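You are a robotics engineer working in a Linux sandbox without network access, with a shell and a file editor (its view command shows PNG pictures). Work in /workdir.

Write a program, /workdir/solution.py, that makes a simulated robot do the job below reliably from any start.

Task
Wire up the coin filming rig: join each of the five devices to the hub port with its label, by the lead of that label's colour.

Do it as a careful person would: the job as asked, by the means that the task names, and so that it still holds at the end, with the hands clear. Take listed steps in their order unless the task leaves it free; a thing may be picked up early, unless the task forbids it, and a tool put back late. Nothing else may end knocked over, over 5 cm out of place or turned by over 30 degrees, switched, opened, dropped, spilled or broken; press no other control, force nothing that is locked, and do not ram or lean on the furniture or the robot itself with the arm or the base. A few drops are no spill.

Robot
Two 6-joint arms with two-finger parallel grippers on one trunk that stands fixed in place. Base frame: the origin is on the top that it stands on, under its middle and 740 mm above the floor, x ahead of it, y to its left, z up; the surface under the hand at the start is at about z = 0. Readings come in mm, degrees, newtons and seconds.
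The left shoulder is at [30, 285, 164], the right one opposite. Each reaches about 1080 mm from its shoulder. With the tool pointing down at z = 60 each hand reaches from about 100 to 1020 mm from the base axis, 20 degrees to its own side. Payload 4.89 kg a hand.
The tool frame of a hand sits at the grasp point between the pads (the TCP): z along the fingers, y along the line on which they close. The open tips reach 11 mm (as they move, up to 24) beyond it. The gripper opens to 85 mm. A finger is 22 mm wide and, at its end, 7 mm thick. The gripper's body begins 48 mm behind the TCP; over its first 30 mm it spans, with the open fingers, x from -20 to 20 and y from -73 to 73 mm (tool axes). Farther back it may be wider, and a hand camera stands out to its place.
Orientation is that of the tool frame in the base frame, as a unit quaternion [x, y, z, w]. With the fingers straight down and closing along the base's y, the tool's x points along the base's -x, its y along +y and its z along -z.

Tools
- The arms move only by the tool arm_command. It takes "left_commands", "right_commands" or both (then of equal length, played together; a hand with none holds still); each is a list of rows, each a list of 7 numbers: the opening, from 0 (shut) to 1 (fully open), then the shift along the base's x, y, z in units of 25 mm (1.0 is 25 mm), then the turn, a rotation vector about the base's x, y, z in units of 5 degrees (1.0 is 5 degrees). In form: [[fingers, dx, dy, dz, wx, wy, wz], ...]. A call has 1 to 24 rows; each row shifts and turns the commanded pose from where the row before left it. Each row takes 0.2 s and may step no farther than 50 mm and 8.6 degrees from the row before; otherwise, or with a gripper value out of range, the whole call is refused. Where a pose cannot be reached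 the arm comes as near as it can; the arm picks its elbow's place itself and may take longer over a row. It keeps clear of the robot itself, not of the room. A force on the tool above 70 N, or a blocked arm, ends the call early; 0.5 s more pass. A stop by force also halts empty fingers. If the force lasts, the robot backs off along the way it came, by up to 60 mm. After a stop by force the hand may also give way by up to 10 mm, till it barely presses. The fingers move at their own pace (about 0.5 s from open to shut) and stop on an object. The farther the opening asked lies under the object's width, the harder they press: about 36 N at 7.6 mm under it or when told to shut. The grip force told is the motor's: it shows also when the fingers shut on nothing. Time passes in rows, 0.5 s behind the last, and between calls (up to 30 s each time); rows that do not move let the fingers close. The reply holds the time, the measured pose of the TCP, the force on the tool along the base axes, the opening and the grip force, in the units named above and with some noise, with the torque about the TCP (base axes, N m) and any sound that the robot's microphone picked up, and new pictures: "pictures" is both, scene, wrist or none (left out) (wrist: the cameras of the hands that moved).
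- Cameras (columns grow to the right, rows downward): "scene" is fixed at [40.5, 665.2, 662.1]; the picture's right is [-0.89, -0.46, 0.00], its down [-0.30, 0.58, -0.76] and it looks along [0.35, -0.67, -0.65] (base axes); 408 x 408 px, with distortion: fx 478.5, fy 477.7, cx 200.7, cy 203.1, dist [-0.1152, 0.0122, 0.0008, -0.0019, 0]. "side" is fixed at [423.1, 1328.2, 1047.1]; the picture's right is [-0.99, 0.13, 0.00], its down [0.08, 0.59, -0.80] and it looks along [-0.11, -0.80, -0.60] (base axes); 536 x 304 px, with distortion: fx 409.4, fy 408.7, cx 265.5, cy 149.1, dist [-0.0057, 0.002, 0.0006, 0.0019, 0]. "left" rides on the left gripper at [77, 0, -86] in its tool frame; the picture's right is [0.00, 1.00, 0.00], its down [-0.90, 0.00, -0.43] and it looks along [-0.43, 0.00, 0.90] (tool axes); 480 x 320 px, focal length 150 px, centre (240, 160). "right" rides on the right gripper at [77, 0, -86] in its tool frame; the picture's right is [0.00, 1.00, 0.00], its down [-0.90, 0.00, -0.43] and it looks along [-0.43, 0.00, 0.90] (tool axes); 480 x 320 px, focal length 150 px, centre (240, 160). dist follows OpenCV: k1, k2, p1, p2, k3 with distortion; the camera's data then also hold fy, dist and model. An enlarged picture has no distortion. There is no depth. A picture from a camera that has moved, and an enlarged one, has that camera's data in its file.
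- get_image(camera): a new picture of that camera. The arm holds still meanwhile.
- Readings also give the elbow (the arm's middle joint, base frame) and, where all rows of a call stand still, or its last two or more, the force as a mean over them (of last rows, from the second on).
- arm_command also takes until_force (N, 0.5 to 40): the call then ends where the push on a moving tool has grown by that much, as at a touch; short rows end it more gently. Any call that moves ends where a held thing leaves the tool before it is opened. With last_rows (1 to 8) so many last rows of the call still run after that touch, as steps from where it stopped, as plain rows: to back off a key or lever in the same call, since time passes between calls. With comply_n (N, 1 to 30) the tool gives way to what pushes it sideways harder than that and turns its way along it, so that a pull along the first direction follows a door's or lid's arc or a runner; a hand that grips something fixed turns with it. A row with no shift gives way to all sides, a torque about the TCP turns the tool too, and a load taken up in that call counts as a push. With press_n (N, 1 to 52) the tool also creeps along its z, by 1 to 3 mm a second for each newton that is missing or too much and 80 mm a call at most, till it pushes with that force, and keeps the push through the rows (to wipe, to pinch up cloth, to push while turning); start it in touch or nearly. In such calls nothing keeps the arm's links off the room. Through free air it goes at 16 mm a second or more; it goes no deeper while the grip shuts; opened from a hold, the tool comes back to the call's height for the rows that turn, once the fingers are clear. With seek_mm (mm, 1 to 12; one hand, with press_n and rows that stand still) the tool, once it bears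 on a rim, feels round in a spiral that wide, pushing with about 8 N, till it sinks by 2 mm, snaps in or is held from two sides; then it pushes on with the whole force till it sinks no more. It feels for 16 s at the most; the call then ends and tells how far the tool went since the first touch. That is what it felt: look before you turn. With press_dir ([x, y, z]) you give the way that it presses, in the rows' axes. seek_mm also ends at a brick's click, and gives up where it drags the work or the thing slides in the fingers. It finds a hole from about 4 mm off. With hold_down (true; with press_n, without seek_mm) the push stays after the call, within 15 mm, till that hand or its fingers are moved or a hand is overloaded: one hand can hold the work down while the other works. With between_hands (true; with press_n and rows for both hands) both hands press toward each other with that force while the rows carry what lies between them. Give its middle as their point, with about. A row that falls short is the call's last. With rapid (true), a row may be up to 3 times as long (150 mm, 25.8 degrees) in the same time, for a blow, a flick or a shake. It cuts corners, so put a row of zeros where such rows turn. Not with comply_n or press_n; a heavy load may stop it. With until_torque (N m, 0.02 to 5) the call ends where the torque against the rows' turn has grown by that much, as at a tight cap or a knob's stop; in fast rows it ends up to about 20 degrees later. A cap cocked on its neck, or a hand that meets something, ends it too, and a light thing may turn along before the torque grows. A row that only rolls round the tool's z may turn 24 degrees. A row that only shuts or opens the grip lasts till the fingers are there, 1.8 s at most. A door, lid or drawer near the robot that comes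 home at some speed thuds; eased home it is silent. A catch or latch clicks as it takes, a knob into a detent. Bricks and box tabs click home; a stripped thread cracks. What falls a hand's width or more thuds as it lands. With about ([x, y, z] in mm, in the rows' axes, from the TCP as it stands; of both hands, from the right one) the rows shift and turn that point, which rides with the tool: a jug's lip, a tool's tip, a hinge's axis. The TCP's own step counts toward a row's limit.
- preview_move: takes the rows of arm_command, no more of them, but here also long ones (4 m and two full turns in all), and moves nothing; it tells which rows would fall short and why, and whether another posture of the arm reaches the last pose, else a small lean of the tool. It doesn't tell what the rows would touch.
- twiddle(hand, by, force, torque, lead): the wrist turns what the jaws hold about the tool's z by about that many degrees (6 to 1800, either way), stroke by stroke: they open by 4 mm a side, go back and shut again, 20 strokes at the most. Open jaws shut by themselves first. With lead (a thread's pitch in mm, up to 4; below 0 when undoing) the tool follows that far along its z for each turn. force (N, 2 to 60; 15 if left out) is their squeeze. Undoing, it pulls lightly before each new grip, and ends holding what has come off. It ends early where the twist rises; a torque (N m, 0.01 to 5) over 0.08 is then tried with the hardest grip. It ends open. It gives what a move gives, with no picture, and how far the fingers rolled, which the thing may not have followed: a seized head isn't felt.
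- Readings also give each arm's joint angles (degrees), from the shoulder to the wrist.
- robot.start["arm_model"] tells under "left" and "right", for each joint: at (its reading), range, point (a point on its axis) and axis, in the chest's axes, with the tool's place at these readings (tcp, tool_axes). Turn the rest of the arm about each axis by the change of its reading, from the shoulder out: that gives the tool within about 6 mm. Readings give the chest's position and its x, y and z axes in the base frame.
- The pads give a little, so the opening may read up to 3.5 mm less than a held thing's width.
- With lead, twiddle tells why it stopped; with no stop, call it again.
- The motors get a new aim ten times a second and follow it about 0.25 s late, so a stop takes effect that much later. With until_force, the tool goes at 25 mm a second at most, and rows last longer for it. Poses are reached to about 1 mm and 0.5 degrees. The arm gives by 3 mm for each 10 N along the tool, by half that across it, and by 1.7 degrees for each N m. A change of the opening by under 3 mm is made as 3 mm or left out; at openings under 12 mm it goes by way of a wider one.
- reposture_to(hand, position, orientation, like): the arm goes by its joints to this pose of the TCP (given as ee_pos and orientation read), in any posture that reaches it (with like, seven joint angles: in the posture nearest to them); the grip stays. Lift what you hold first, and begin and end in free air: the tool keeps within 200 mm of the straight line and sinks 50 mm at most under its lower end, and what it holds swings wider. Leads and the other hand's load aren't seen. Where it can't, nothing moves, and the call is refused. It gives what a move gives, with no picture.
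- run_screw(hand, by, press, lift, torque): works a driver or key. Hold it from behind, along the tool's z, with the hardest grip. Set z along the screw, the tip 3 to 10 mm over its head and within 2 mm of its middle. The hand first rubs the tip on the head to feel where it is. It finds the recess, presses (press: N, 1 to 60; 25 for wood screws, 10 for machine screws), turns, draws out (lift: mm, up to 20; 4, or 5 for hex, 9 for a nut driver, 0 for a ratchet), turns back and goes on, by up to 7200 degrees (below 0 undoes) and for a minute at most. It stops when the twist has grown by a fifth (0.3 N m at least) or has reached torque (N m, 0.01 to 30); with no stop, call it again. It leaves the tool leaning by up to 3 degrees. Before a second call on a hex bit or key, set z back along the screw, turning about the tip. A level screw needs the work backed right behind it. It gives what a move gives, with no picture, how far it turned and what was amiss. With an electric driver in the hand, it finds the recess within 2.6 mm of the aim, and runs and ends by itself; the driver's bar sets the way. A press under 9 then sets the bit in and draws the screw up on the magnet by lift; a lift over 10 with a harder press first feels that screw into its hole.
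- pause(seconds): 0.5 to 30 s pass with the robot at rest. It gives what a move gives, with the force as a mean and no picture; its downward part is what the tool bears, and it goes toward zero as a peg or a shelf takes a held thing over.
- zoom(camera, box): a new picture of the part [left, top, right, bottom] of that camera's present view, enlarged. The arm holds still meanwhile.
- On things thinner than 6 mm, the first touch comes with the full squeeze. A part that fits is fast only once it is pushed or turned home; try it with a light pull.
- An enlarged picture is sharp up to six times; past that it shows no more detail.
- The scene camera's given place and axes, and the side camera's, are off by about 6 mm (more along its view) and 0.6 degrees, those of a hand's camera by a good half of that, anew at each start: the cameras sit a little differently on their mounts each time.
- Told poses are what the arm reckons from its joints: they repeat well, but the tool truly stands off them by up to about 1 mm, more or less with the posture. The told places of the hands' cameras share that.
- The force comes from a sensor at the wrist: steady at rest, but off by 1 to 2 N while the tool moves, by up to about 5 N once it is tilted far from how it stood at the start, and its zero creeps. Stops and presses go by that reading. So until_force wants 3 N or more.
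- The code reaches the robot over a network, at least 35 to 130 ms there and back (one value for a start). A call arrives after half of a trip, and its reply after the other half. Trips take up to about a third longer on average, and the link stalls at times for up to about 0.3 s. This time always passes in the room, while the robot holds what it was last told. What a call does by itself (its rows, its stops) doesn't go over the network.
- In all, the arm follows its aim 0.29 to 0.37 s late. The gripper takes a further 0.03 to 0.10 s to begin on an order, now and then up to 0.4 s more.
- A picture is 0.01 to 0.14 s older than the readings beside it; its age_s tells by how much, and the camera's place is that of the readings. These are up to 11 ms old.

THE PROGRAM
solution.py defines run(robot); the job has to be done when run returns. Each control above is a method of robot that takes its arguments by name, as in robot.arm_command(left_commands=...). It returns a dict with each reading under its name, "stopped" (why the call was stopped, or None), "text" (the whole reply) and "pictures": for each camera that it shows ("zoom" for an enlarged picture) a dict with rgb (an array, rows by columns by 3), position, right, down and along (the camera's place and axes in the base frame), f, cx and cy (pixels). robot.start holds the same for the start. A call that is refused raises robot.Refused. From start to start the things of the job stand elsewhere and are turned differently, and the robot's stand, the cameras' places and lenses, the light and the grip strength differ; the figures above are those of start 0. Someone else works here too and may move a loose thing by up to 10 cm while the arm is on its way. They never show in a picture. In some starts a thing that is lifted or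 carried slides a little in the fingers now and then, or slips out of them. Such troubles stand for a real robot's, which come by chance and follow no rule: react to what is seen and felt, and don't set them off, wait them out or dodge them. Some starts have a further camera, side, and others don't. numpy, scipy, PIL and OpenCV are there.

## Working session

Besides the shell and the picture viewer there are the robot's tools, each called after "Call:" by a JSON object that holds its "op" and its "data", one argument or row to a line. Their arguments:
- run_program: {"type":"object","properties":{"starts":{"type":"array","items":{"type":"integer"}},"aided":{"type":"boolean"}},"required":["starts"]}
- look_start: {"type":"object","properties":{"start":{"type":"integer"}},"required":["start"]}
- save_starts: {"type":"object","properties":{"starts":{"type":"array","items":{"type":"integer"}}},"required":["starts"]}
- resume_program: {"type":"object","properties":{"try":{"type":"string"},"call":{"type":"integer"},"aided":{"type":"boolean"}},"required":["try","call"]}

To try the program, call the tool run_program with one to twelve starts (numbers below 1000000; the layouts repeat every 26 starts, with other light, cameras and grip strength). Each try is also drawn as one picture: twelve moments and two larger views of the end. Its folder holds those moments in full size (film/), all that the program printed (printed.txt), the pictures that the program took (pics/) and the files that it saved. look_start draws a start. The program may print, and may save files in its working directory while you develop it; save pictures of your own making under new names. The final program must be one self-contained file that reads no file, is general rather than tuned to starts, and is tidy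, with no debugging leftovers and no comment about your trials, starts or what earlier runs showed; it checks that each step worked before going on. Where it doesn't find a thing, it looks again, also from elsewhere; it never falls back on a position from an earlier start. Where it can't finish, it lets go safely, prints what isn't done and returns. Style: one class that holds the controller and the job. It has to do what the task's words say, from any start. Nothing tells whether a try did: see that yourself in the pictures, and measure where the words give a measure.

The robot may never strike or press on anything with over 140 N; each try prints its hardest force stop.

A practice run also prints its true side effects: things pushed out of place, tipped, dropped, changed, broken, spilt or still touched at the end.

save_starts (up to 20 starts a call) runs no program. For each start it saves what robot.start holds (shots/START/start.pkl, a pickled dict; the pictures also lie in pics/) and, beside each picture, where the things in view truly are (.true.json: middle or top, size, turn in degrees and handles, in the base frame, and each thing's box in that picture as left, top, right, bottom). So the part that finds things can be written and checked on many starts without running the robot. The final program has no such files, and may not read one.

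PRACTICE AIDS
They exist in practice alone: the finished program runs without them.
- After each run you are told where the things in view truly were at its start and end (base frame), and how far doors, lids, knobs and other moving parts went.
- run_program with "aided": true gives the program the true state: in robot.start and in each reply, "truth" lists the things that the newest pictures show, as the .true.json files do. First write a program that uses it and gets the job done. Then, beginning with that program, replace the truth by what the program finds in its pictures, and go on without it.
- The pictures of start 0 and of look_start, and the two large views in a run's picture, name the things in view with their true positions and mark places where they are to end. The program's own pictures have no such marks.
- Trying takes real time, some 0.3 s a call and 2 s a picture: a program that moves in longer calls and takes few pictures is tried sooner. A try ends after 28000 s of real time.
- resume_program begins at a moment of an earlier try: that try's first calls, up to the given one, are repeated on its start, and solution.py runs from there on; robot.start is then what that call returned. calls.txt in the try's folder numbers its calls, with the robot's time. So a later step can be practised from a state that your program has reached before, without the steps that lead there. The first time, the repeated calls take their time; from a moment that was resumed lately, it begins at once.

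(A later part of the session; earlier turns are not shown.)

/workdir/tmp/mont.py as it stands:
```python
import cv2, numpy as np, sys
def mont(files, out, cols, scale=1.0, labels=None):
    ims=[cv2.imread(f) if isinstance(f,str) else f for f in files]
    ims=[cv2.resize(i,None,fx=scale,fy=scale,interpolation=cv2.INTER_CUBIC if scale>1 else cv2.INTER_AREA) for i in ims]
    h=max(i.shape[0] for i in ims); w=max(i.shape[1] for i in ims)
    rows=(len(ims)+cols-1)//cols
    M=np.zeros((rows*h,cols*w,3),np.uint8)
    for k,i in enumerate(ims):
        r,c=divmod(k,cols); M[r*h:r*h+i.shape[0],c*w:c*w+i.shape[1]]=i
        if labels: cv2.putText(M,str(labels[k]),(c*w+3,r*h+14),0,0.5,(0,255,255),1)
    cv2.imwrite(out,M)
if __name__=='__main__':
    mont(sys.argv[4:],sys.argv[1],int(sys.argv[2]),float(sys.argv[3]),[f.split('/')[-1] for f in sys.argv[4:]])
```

View /workdir/tmp/m1.png

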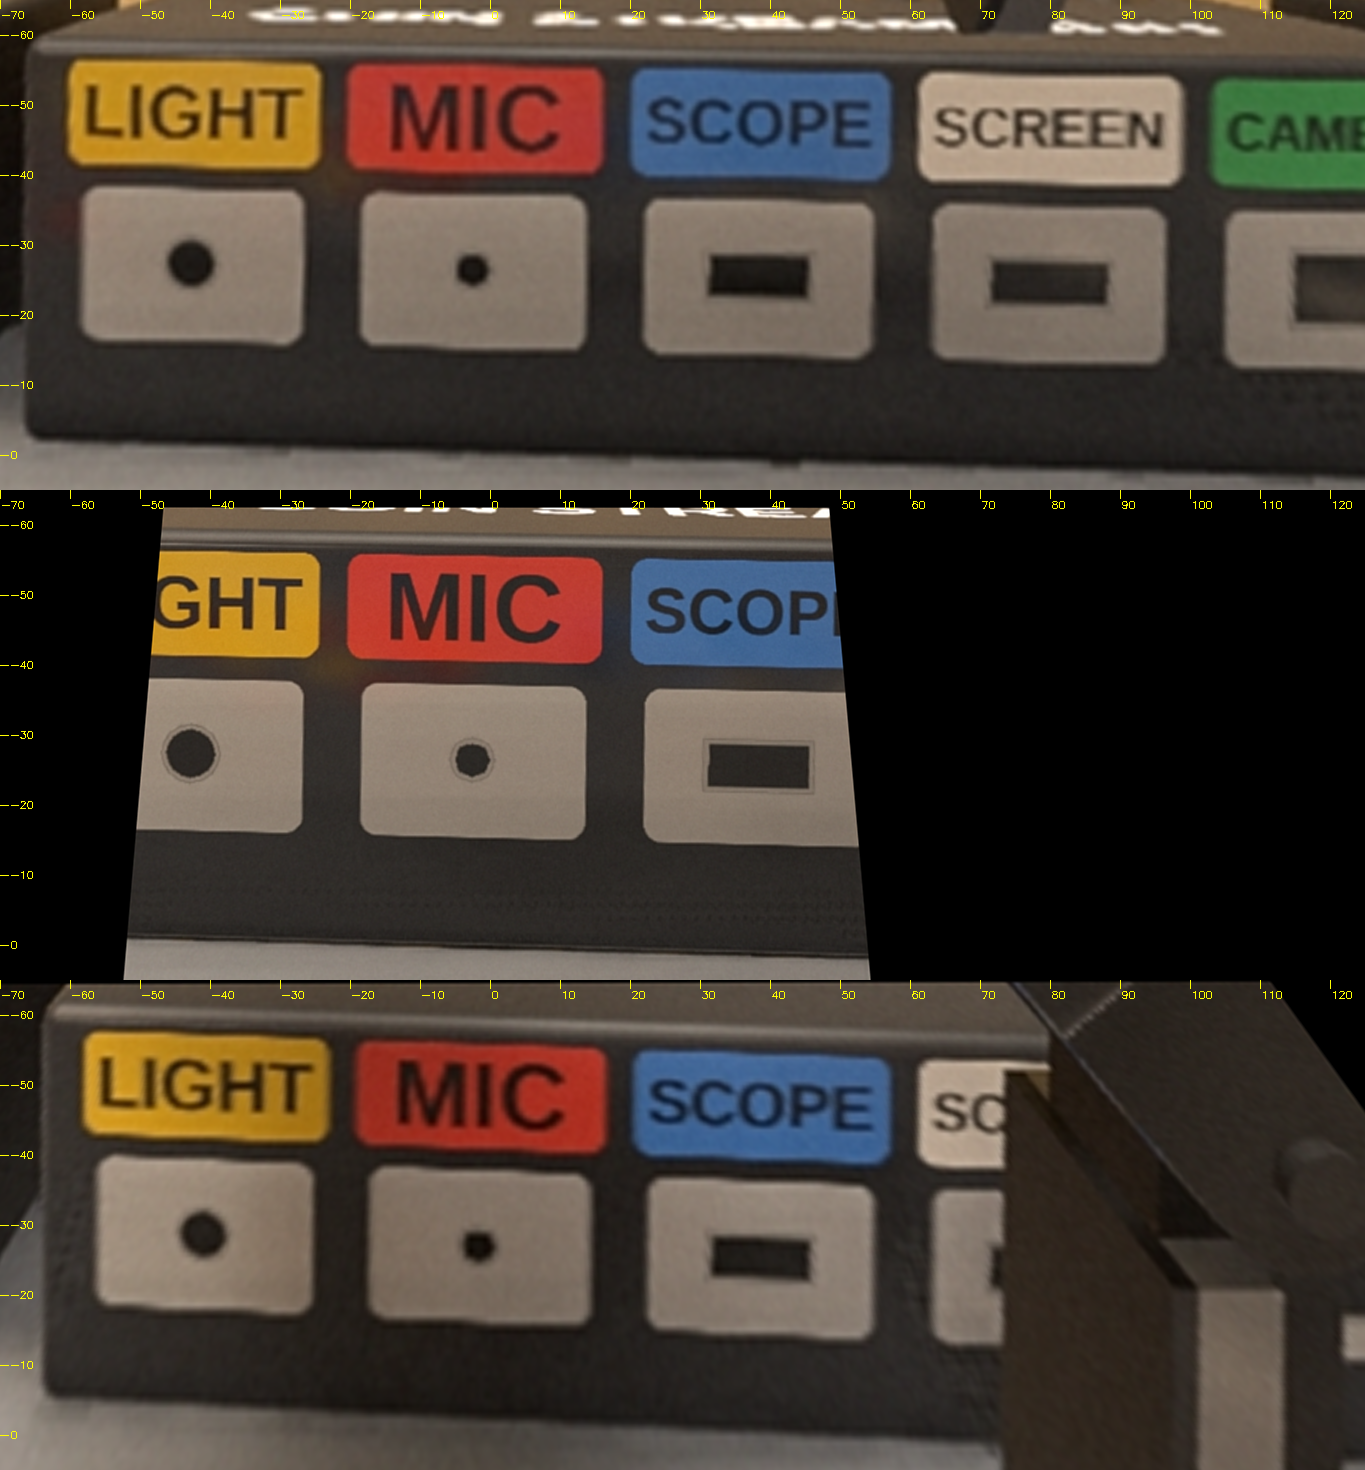

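View /workdir/tmp/m2.png

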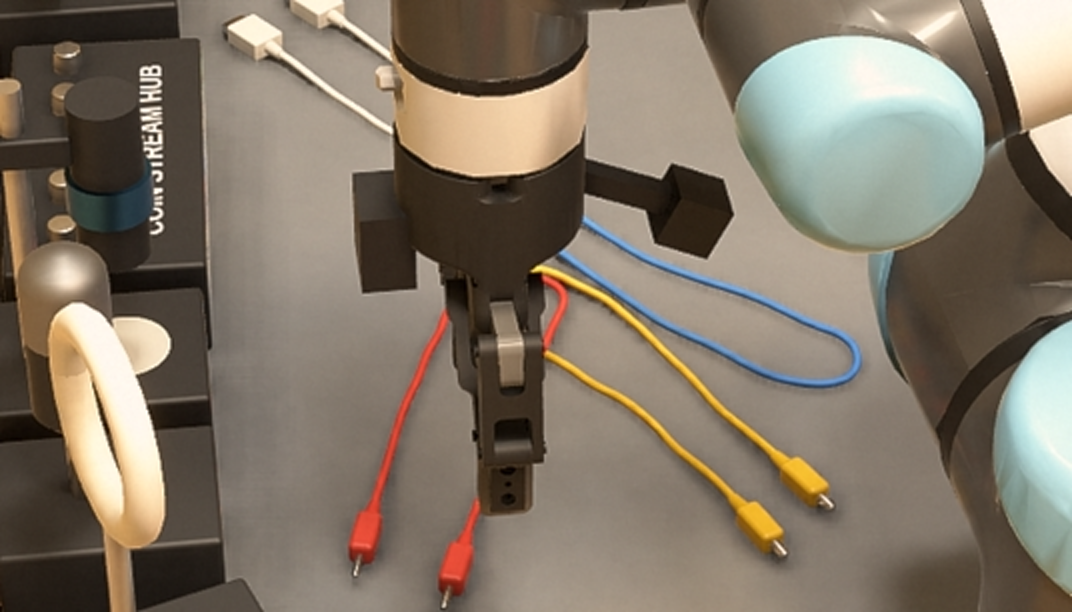

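```bash
cd /workdir; cat > tmp/base.py <<'E'
import numpy as np, pickle, time, os
from scipy.spatial.transform import Rotation as Rot
DOWN=Rot.from_quat([0,1,0,0])
np.set_printoptions(suppress=True,precision=2,linewidth=200)
def ori(yaw=0,tilt=0):
    return Rot.from_euler('z',yaw,degrees=True)*Rot.from_euler('y',-tilt,degrees=True)*DOWN
class B:
    def __init__(s,robot):
        s.robot=robot; s.r=robot.start; s.cmd={}; s.g={}
        for h in('left','right'): s.sync(h); s.g[h]=1.0
    def sync(s,h):
        s.cmd[h]=(np.array(s.r[h+'_ee_pos']),Rot.from_quat(s.r[h+'_orientation']))
    def rows(s,h,p,R,g,step=45,n=1):
        p0,R0=s.cmd[h]
        d=np.array(p,float)-p0; w=np.degrees((R*R0.inv()).as_rotvec())
        n=int(max(n,np.ceil(np.linalg.norm(d)/step),np.ceil(np.linalg.norm(w)/8)))
        return [[g,*map(float,d/n/25),*map(float,w/n/5)]]*n
    def move(s,h,p=None,R=None,g=None,pic='none',step=45,n=1,**kw):
        if p is None: p=s.cmd[h][0]
        if R is None: R=s.cmd[h][1]
        if g is not None: s.g[h]=g/85
        r=s.robot.arm_command(**{h+'_commands':s.rows(h,p,R,s.g[h],step,n)},pictures=pic,**kw)
        s.r=r; s.cmd[h]=(np.array(p,float),R)
        e=np.degrees((Rot.from_quat(r[h+'_orientation'])*R.inv()).as_rotvec())
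        print('move',h,np.round(p,1),'err',np.array(r[h+'_ee_pos'])-p,e,'F',r[h+'_wrist_force'],r[h+'_moment'],r[h+'_opening'],r[h+'_finger_force'],r['stopped'],r['clock'])
        extra=[k for k in r if not k.startswith(('left_','right_','chest')) and k not in('clock','stopped','text','pictures','truth') and 'allow' not in k]
        if extra: print('    ',{k:r[k] for k in extra})
        if r['stopped']: s.sync(h)
        return r
    def proj(s,c,p):
        d=np.array(p,float)-c['position']; z=d@c['along']
        return np.array([c['cx']+c['f']*(d@c['right'])/z,c['cy']+c['f']*(d@c['down'])/z])
    def zoomat(s,h,p,k=6):
        c=s.r['pictures'].get(h) or s.robot.start['pictures'][h]; u,v=s.proj(c,p); H,W=c['rgb'].shape[:2]; w,hh=W/2/k,H/2/k
        u=np.clip(u,w,W-w); v=np.clip(v,hh,H-hh)
        return s.robot.zoom(camera=h,box=[int(u-w),int(v-hh),int(u-w)+int(2*w),int(v-hh)+int(2*hh)])['pictures']['zoom']
    def truth(s,name):
        for t in s.r.get('truth',[]):
            if name in t['name']: print('   T',t)
E
cat tmp/base.py > solution.py; cat >> solution.py <<'E'
def run(robot):
    b=B(robot); h='left'; T=15
    b.move('left',[300,300,340],DOWN); b.move('right',[300,-300,340],DOWN)
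    r=robot.preview_move(left_commands=b.rows('left',[150,330,25],ori(110,15),1.0)); print(r)
    r=robot.preview_move(left_commands=b.rows('left',[300,330,25],ori(110,15),1.0)); print(r)
    c=np.array([311,240,6.]); yaw=71; d=np.array([np.cos(np.radians(yaw)),np.sin(np.radians(yaw)),0])
    R=ori(yaw,T); tz=R.apply([0,0,1])
    g=c-3*d; g[2]=4.5   # finger-tip centre
    tcp=g-24*tz
    b.move(h,tcp+[0,0,100],R,g=26)
    b.move(h,tcp+[0,0,25],R,pic='wrist'); b.zoomat(h,c,6)
    b.move(h,tcp,R,pic='wrist'); b.zoomat(h,c,6)
    b.move(h,tcp-[0,0,10],R,until_force=4,step=2)
    b.move(h,np.array(b.r[h+'_ee_pos'])+[0,0,1.5],R)
    z0=b.r[h+'_ee_pos'][2]
    b.move(h,g=0,n=1,pic='wrist'); b.zoomat(h,c,6); b.truth('red plug')
    b.move(h,b.cmd[h][0]+[0,0,40],pic='wrist'); b.zoomat(h,c+[0,0,40],6); b.truth('red plug')
    R=ori(0,T)
    b.move(h,[350,200,z0+20],R,pic='both'); b.zoomat(h,[415,220,26],4); b.truth('red'); 
    b.move(h,[370,220,z0+20],R,pic='wrist'); b.zoomat(h,[405,220,26],6); b.truth('red'); 
    for x in np.arange(372,402,2.):
        b.move(h,[x,220,z0+20],R)
        if abs(b.r[h+'_wrist_force'][0])>25: break
    b.move(h,pic='both',n=2); b.zoomat(h,[405,220,26],6); b.truth('red');print(b.r['text'])
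    b.move(h,g=26,n=2)
    b.move(h,b.cmd[h][0]+[-10,0,40],pic='both'); b.zoomat(h,[405,220,26],6); b.truth('red')
E
```

```text
(no output)
```

Call:
{"op": "run_program", "data": {
  "starts": [0],
  "aided": true
}}

```text
start 0: the program ran to its end; ended at 34 s after 39 calls; force stops 0; side effects: none; picture: runs/007_start0/film.png
truly, at the start (base frame, mm): yellow lead middle [211.0, 103.0, 3.0]; yellow plug middle [140.0, 200.0, 6.0], turned 26.0 degrees; yellow plug middle [167.0, 228.0, 6.0], turned 22.0 degrees; red lead middle [286.0, 107.0, 4.0]; red plug middle [311.0, 240.0, 6.0], turned -19.0 degrees; red plug middle [350.0, 214.0, 6.0], turned -16.0 degrees; blue lead middle [169.0, 52.0, 3.0]; blue plug middle [244.0, -59.0, 6.0], turned -145.0 degrees; blue plug middle [258.0, -26.0, 6.0], turned -140.0 degrees; white lead middle [281.0, -117.0, 3.0]; white plug middle [336.0, -233.0, 6.0], turned -144.0 degrees; white plug middle [373.0, -206.0, 6.0], turned -144.0 degrees; green lead middle [272.0, -370.0, 3.0]; green plug middle [222.0, -489.0, 6.0], turned 168.0 degrees; green plug middle [267.0, -499.0, 6.0], turned 168.0 degrees; preview monitor middle [465.0, -230.0, 91.0], turned -90.0 degrees
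truly, at the end (base frame, mm): yellow lead middle [215.0, 105.0, 3.0]; yellow plug middle [140.0, 200.0, 6.0], turned 26.0 degrees; yellow plug middle [167.0, 228.0, 6.0], turned 22.0 degrees; red lead middle [305.0, 141.0, 8.0]; red plug middle [405.0, 220.0, 26.0], turned -90.0 degrees; red plug middle [361.0, 228.0, 6.0], turned -10.0 degrees; blue lead middle [169.0, 52.0, 3.0]; blue plug middle [244.0, -59.0, 6.0], turned -145.0 degrees; blue plug middle [258.0, -26.0, 6.0], turned -140.0 degrees; white lead middle [281.0, -117.0, 3.0]; white plug middle [336.0, -233.0, 6.0], turned -144.0 degrees; white plug middle [373.0, -206.0, 6.0], turned -144.0 degrees; green lead middle [272.0, -370.0, 3.0]; green plug middle [222.0, -489.0, 6.0], turned 168.0 degrees; green plug middle [267.0, -499.0, 6.0], turned 168.0 degrees; microphone middle [466.0, 220.0, 96.0], turned -90.0 degrees
2.2 -0.2 -0.1] [0.11 0.18 0.01] F [-8.5, -0.6, 2.0] [0.05, 0.08, 0.03] 11.9 35.6 None 28.4
     {'heard': 'snap'}
move left [398.  220.   47.3] err [-3.8 -0.2 -0.1] [ 0.13  0.3  -0.1 ] F [-13.6, 0.0, 3.7] [-0.01, 0.13, 0.02] 11.9 35.8 None 29.3
move left [400.  220.   47.3] err [-5.  -0.1 -0.3] [ 0.13  0.41 -0.1 ] F [-16.0, -1.7, 4.1] [-0.01, 0.14, -0.01] 11.9 35.5 None 30.2
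move left [400.  220.   47.3] err [-5.  -0.1 -0.3] [ 0.13  0.41 -0.1 ] F [-15.7, -1.7, 3.9] [-0.02, 0.17, -0.01] 11.9 35.8 None 31.3
   T {'name': 'red lead', 'centre': [305.0, 141.0, 8.0], 'corners': [[234.0, 100.0, 6.0], [259.0, 65.0, 2.0], [382.0, 220.0, 26.0], [382.0, 220.0, 26.0]], 'top_z': 26.0}
   T {'name': 'red plug', 'centre': [405.0, 220.0, 26.0], 'size': [12.0, 12.0, 50.0], 'yaw': -90.0, 'tilt': 90, 'foot_top_z': [20.0, 32.0]}
   T {'name': 'red plug', 'centre': [361.0, 228.0, 6.0], 'size': [12.0, 12.0, 50.0], 'yaw': -10.0, 'tilt': 90, 'foot_top_z': [0.0, 12.0]}
clock: 31.3
left_ee_pos: [395.0, 219.9, 47.0]
left_orientation: [0.001, 0.992, 0.001, 0.127]
left_wrist_force: [-15.7, -1.7, 3.9]
left_mean force: [-15.88, -1.66, 3.91]
left_moment: [-0.02, 0.17, -0.01]
left_opening: 11.9
left_finger_force: 35.8
left_joint angles: [12.9, 0.9, 0.0, 147.0, 162.1, 93.2, 12.3]
left_elbow: [65.0, 412.1, 589.1]
right_ee_pos: [300.4, -299.1, 340.1]
right_orientation: [0.0, 1.0, 0.0, 0.0]
right_wrist_force: [0.0, -0.7, -0.3]
right_mean force: [-0.03, -0.37, -0.17]
right_moment: [0.1, 0.0, -0.01]
right_opening: 85.1
right_finger_force: 0.1
right_joint angles: [-3.2, -36.3, 0.0, 115.2, 79.0, 90.0, -3.2]
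right_elbow: [-191.0, -399.0, 506.9]
left joints allow a turn about the tool's z of: [180.0, -160.0]
chest position: [-0.2, 0.0, 164.1]
chest axes: [[1.0, 0.0, 0.0], [0.0, 1.0, 0.0], [0.0, 0.0, 1.0]]
move left [400.  220.   47.3] err [-5.1  0.  -0.3] [ 0.13  0.41 -0.1 ] F [-0.3, 0.3, 0.5] [-0.02, 0.0, 0.01] 26.1 0.0 None 33.1
move left [390.  220.   87.3] err [-0.3  0.3  0. ] [-0.21 -0.29 -0.14] F [-0.5, -0.6, 0.3] [0.09, -0.02, 0.04] 26.1 0.0 None 34.2
   T {'name': 'red lead', 'centre': [305.0, 141.0, 8.0], 'corners': [[234.0, 100.0, 6.0], [259.0, 65.0, 2.0], [382.0, 220.0, 26.0], [382.0, 220.0, 26.0]], 'top_z': 26.0}
   T {'name': 'red plug', 'centre': [405.0, 220.0, 26.0], 'size': [12.0, 12.0, 50.0], 'yaw': -90.0, 'tilt': 90, 'foot_top_z': [20.0, 32.0]}
   T {'name': 'red plug', 'centre': [361.0, 228.0, 6.0], 'size': [12.0, 12.0, 50.0], 'yaw': -10.0, 'tilt': 90, 'foot_top_z': [0.0, 12.0]}
```

```bash
cd /workdir; head -50 runs/007_start0/printed.txt | cut -c1-700 | grep -v "red lead"; P=runs/007_start0/pics; python3 tmp/mont.py tmp/m1.png 4 0.85 $(ls $P/*.png | grep -v 000_)
```

```text
move left [300 300 340] err [-0.4 -0.8 -0.1] [-0.23 -0.23  0.  ] F [0.5, -0.3, -0.2] [0.05, 0.08, -0.01] 85.1 0.2 None 1.9
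move right [ 300 -300  340] err [-0.1  0.9 -0.1] [ 0.11 -0.23  0.  ] F [0.1, -0.2, 0.0] [0.03, 0.03, -0.01] 85.1 0.0 None 3.6
{'stopped': None, 'text': "left hand would fall short: row 10, 11, 12, 13, 14 (row 10: the arm would meet the robot's body; short by 20.0 mm and 6.0 degrees; no clear posture reaches the last pose from here; it does with the tool turned by [5.0, -14.0, -4.0] degrees about the base axes)", 'left hand would fall short': "row 10, 11, 12, 13, 14 (row 10: the arm would meet the robot's body; short by 20.0 mm and 6.0 degrees; no clear posture reaches the last pose from here; it does with the tool turned by [5.0, -14.0, -4.0] degrees about the base axes)", 'truth': [{'name': 'yellow lead', 'centre': [211.0, 103.0, 3.0], 'corners': [[149.0, 181.0, 6.0], [243.0, 23.0, 6.0], [271.0, 35.0, 5.0], [175.0
move left [308.  231.3 127.7] err [-0.1  -0.69  0.52] [0.18 0.17 0.06] F [-0.6, -0.2, 0.0] [0.05, -0.09, -0.01] 26.1 0.0 None 6.4
move left [308.  231.3  52.7] err [-0.5  -0.29  0.82] [ 0.2   0.17 -0.03] F [-0.3, -0.3, 0.2] [0.06, -0.05, 0.0] 26.1 0.0 None 7.5
move left [308.  231.3  27.7] err [-0.3  -0.39  0.32] [ 0.2   0.17 -0.03] F [0.0, -0.6, 0.3] [0.1, -0.02, 0.02] 26.1 0.0 None 8.5
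move left [308.  231.3  17.7] err [ 0.1  -0.69  7.92] [ 0.    0.05 -0.12] F [-0.6, -0.8, 0.8] [0.1, -0.08, 0.01] 26.1 0.1 stopped in row 4 (left hand): the force on the tool changed by as much as was asked; the commanded pose now lies on the row's line, as far along as the tool got 9.9
     {'stopped in row 4 (left hand)': "the force on the tool changed by as much as was asked; the commanded pose now lies on the row's line, as far along as the tool got"}
move left [308.1 230.6  27.1] err [-0.2  0.1  0.2] [ 0.    0.05 -0.12] F [-0.4, -0.4, 0.1] [0.09, -0.06, 0.0] 26.1 0.0 None 10.8
move left [308.1 230.6  27.1] err [-0.2  0.1  0.2] [ 0.03  0.21 -0.1 ] F [-0.4, -0.4, 0.0] [0.08, -0.06, 0.0] 11.9 36.0 None 11.9
   T {'name': 'red plug', 'centre': [312.0, 240.0, 6.0], 'size': [12.0, 12.0, 50.0], 'yaw': -19.0, 'tilt': 90, 'foot_top_z': [0.0, 12.0]}
   T {'name': 'red plug', 'centre': [350.0, 214.0, 6.0], 'size': [12.0, 12.0, 50.0], 'yaw': -16.0, 'tilt': 90, 'foot_top_z': [0.0, 12.0]}
move left [308.1 230.6  67.1] err [ 0.1  0.  -0.4] [ 0.    0.05 -0.12] F [-0.5, -0.6, -0.1] [0.11, -0.07, -0.01] 11.9 35.8 None 12.8
   T {'name': 'red plug', 'centre': [312.0, 240.0, 46.0], 'size': [12.0, 12.0, 50.0], 'yaw': -19.0, 'tilt': 90, 'foot_top_z': [40.0, 52.0]}
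   T {'name': 'red plug', 'centre': [350.0, 214.0, 6.0], 'size': [12.0, 12.0, 50.0], 'yaw': -16.0, 'tilt': 90, 'foot_top_z': [0.0, 12.0]}
move left [350.  200.   47.3] err [0.2 0.3 0. ] [ 0.11 -0.06  0.01] F [-0.3, -0.3, -0.1] [0.05, 0.0, 0.04] 11.9 35.7 None 15.6
   T {'name': 'red plug', 'centre': [360.0, 200.0, 26.0], 'size': [12.0, 12.0, 50.0], 'yaw': -90.0, 'tilt': 90, 'foot_top_z': [20.0, 33.0]}
   T {'name': 'red plug', 'centre': [351.0, 216.0, 6.0], 'size': [12.0, 12.0, 50.0], 'yaw': -14.0, 'tilt': 90, 'foot_top_z': [0.0, 12.0]}
move left [370.  220.   47.3] err [ 0.4 -0.1 -0.2] [-0.01 -0.17  0.11] F [-0.5, -0.3, 0.0] [0.05, -0.04, 0.04] 11.9 35.5 None 16.6
   T {'name': 'red plug', 'centre': [381.0, 220.0, 26.0], 'size': [12.0, 12.0, 50.0], 'yaw': -90.0, 'tilt': 90, 'foot_top_z': [20.0, 33.0]}
   T {'name': 'red plug', 'centre': [358.0, 225.0, 6.0], 'size': [12.0, 12.0, 50.0], 'yaw': -12.0, 'tilt': 90, 'foot_top_z': [0.0, 12.0]}
move left [372.  220.   47.3] err [0.5 0.  0. ] [ 0.1  -0.17  0.13] F [-0.4, -0.6, 0.0] [0.07, -0.03, 0.05] 11.9 35.9 None 17.6
move left [374.  220.   47.3] err [ 0.4  0.  -0.3] [ 0.1  -0.17  0.13] F [-0.5, -1.0, 0.3] [0.13, -0.03, 0.06] 11.9 36.0 None 18.5
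move left [376.  220.   47.3] err [ 0.   0.6 -0.4] [ 0.1  -0.17  0.13] F [-0.6, -0.6, 0.2] [0.09, -0.04, 0.04] 11.9 35.8 None 19.4
move left [378.  220.   47.3] err [-0.4  0.3 -0.8] [ 0.1  -0.17  0.13] F [-0.2, -0.2, 0.3] [0.03, 0.02, 0.03] 11.9 35.7 None 20.3
move left [380.  220.   47.3] err [-0.4  0.  -0.6] [ 0.1  -0.17  0.13] F [-0.4, -0.4, 0.3] [0.06, -0.01, 0.04] 11.9 35.6 None 21.2
move left [382.  220.   47.3] err [-0.2  0.  -0.4] [ 0.   -0.06  0.  ] F [-1.8, -1.7, 0.1] [-0.01, -0.03, -0.02] 11.9 36.1 None 22.1
move left [384.  220.   47.3] err [-0.8 -0.2 -0.6] [ 0.11 -0.06  0.01] F [-3.9, -1.3, 0.9] [0.06, -0.02, 0.02] 11.9 36.5 None 23.0
move left [386.  220.   47.3] err [-1.5 -0.2 -0.2] [0.11 0.18 0.01] F [-6.6, -0.9, 1.9] [0.09, 0.06, 0.04] 11.9 35.9 None 23.9
move left [388.  220.   47.3] err [-1.1 -0.1 -0.4] [0.   0.05 0.  ] F [-3.9, -1.9, 0.8] [0.05, 0.04, 0.0] 11.9 36.0 None 24.8
move left [390.  220.   47.3] err [-1.7  0.1 -0.4] [ 0.01  0.18 -0.11] F [-8.0, -1.7, 2.4] [0.01, 0.05, -0.02] 11.9 35.5 None 25.7
move left [392.  220.   47.3] err [-2.7 -0.2 -0.2] [ 0.13  0.3  -0.1 ] F [-10.0, -1.7, 3.0] [0.02, 0.11, -0.01] 11.9 35.9 None 26.6
move left [394.  220.   47.3] err [-4.6 -0.1 -0.1] [0.11 0.52 0.01] F [-14.2, -0.7, 4.0] [0.08, 0.13, 0.03] 11.9 35.7 None 27.5
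move left [396.  220.   47.3] err [-2.2 -0.2 -0.1] [0.11 0.18 0.01] F [-8.5, -0.6, 2.0] [0.05, 0.08, 0.03] 11.9 35.6 None 28.4
     {'heard': 'snap'}
move left [398.  220.   47.3] err [-3.8 -0.2 -0.1] [ 0.13  0.3  -0.1 ] F [-13.6, 0.0, 3.7] [-0.01, 0.13, 0.02] 11.9 35.8 None 29.3
move left [400.  220.   47.3] err [-5.  -0.1 -0.3] [ 0.13  0.41 -0.1 ] F [-16.0, -1.7, 4.1] [-0.01, 0.14, -0.01] 11.9 35.5 None 30.2
move left [400.  220.   47.3] err [-5.  -0.1 -0.3] [ 0.13  0.41 -0.1 ] F [-15.7, -1.7, 3.9] [-0.02, 0.17, -0.01] 11.9 35.8 None 31.3
   T {'name': 'red plug', 'centre': [405.0, 220.0, 26.0], 'size': [12.0, 12.0, 50.0], 'yaw': -90.0, 'tilt': 90, 'foot_top_z': [20.0, 32.0]}
   T {'name': 'red plug', 'centre': [361.0, 228.0, 6.0], 'size': [12.0, 12.0, 50.0], 'yaw': -10.0, 'tilt': 90, 'foot_top_z': [0.0, 12.0]}
clock: 31.3
left_ee_pos: [395.0, 219.9, 47.0]
left_orientation: [0.001, 0.992, 0.001, 0.127]
left_wrist_force: [-15.7, -1.7, 3.9]
left_mean force: [-15.88, -1.66, 3.91]
left_moment: [-0.02, 0.17, -0.01]
```

View /workdir/tmp/m1.png

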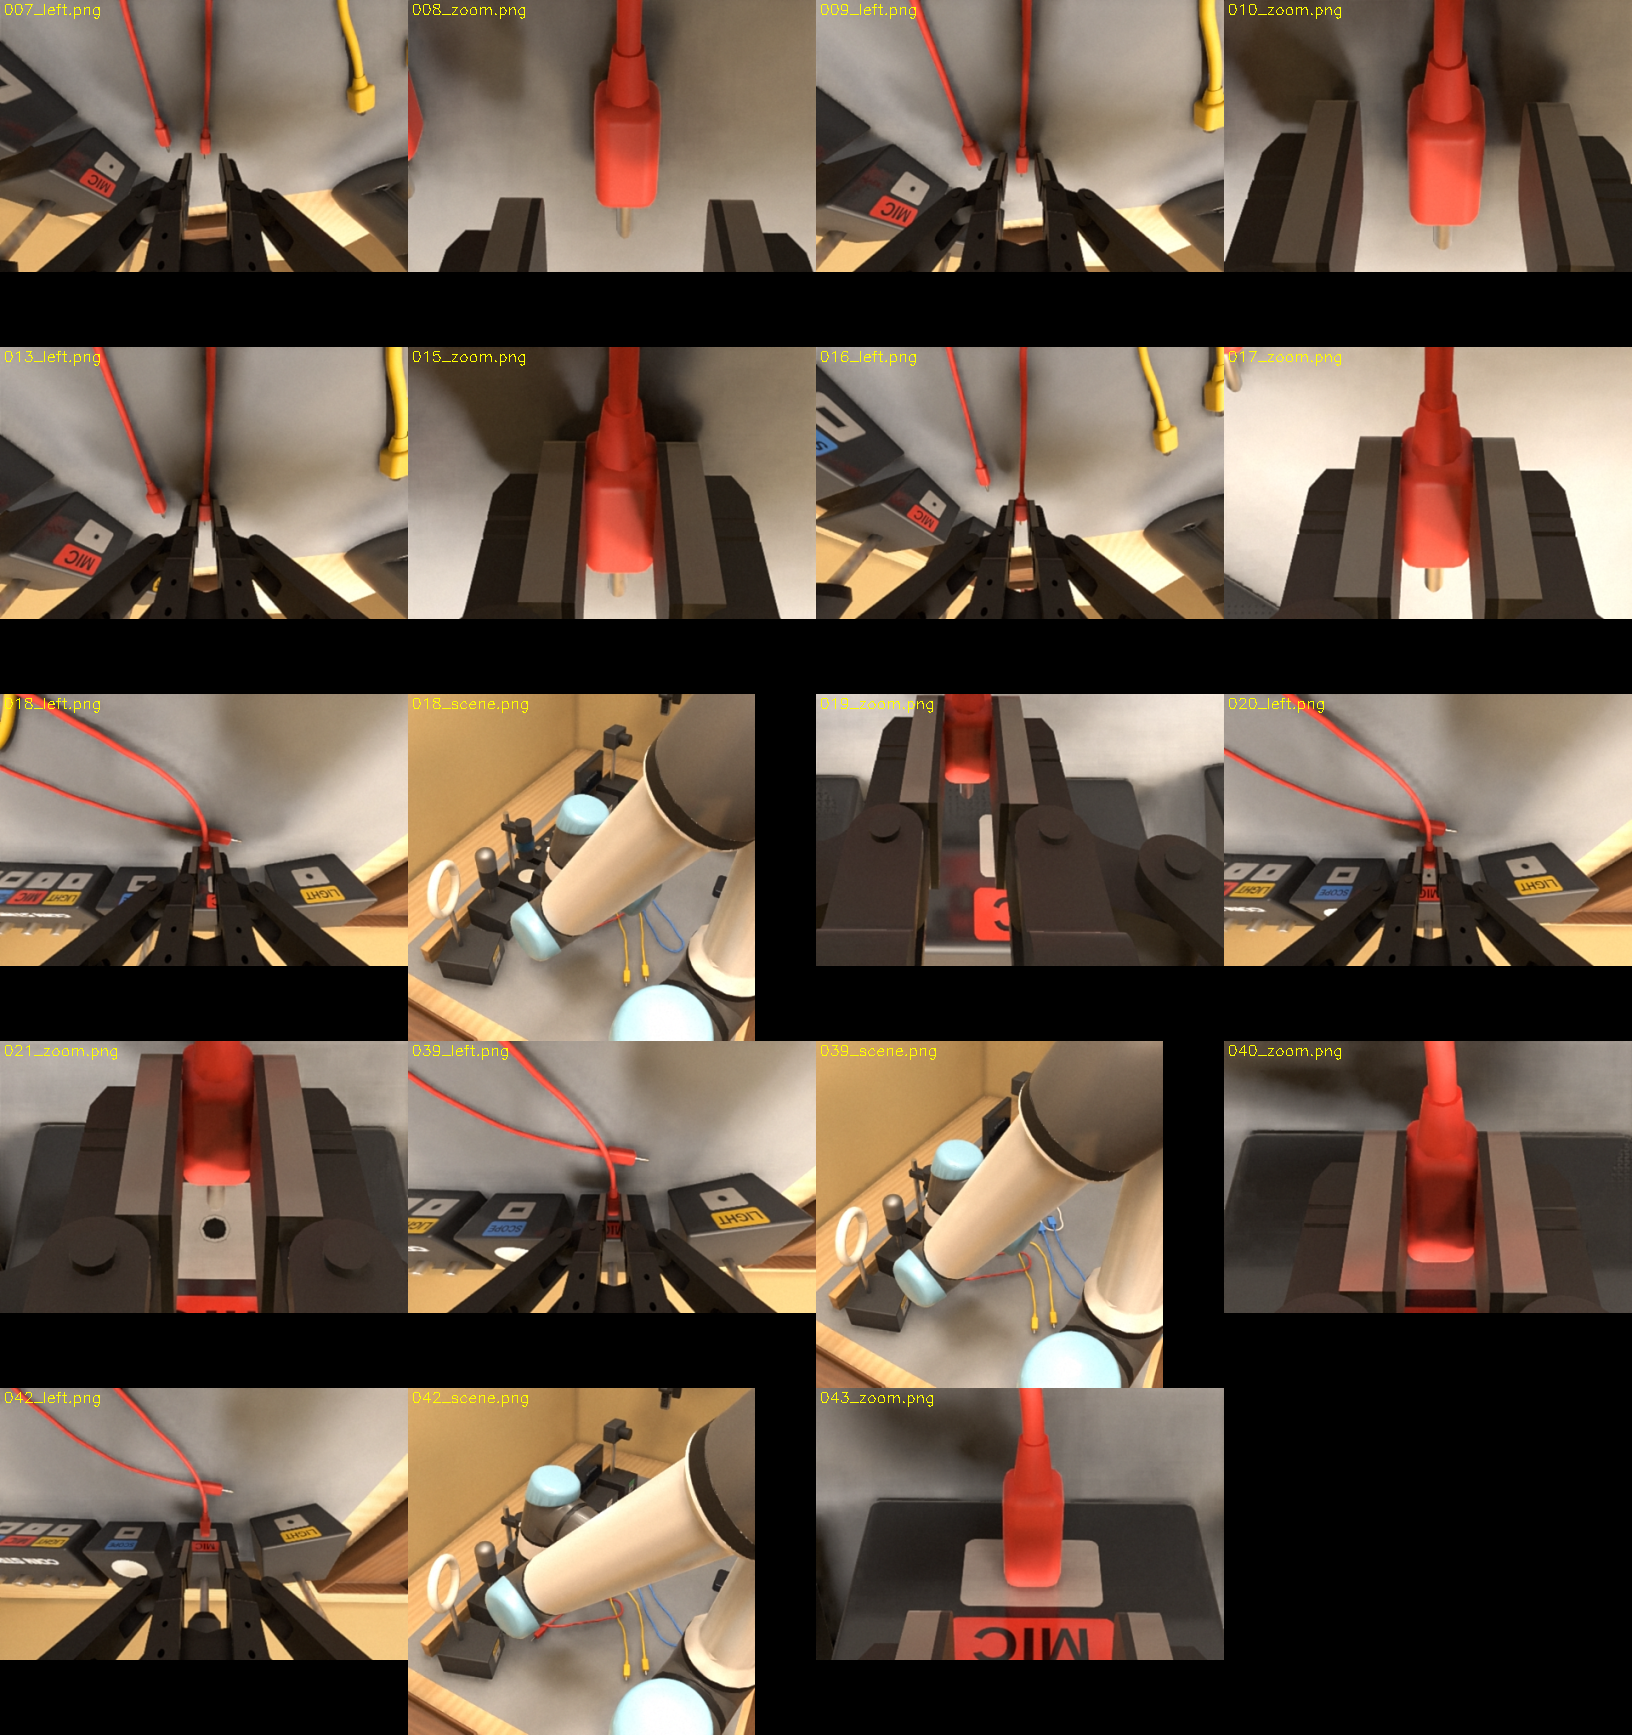

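```bash
cd /workdir; cat >> tmp/base.py <<'E'
    def both(s,pl,Rl,pr,Rr,pic='none',g=None):
        if g is not None: s.g={'left':g/85,'right':g/85}
        n=max(len(s.rows('left',pl,Rl,1)),len(s.rows('right',pr,Rr,1)))
        r=s.robot.arm_command(left_commands=s.rows('left',pl,Rl,s.g['left'],n=n),right_commands=s.rows('right',pr,Rr,s.g['right'],n=n),pictures=pic)
        s.r=r; s.cmd={'left':(np.array(pl,float),Rl),'right':(np.array(pr,float),Rr)}
        print('both',np.array(r['left_ee_pos'])-pl,np.array(r['right_ee_pos'])-pr,r['stopped'],r['clock'])
        return r
E
cat tmp/base.py > solution.py; cat >> solution.py <<'E'
def run(robot):
    b=B(robot); data=[]
    def shot(h,box,tag):
        c=robot.zoom(camera=h,box=box)['pictures']['zoom']
        data.append(dict(c,hand=h,tag=tag,box=box,pos=b.r[h+'_ee_pos'],quat=b.r[h+'_orientation'],opening=b.r[h+'_opening'],joints=b.r[h+'_joint angles']))
    up=lambda h: np.r_[b.cmd[h][0][:2],max(b.cmd[h][0][2],340)]
    b.both(up('left'),DOWN,up('right'),DOWN)
    b.both([270,250,340],DOWN,[270,-250,340],DOWN)
    b.both([270,250,250],DOWN,[270,-250,250],DOWN)
    for h in('left','right'):
        for u in (60,180,300):
            for v in (0,80): shot(h,[u,v,u+120+12,v+80+8],'mat')
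    b.both([290,200,150],ori(0,20),[290,-200,150],ori(0,20))
    for h in('left','right'):
        for u in (70,180,290): shot(h,[u,110,u+132,198],'row')
    b.both([290,200,150],DOWN,[290,-200,150],DOWN,g=40)
    for h in('left','right'):
        shot(h,[180,155,300,235],'fingers')
    pickle.dump(data,open('data.pkl','wb'))
E
```

```text
(no output)
```

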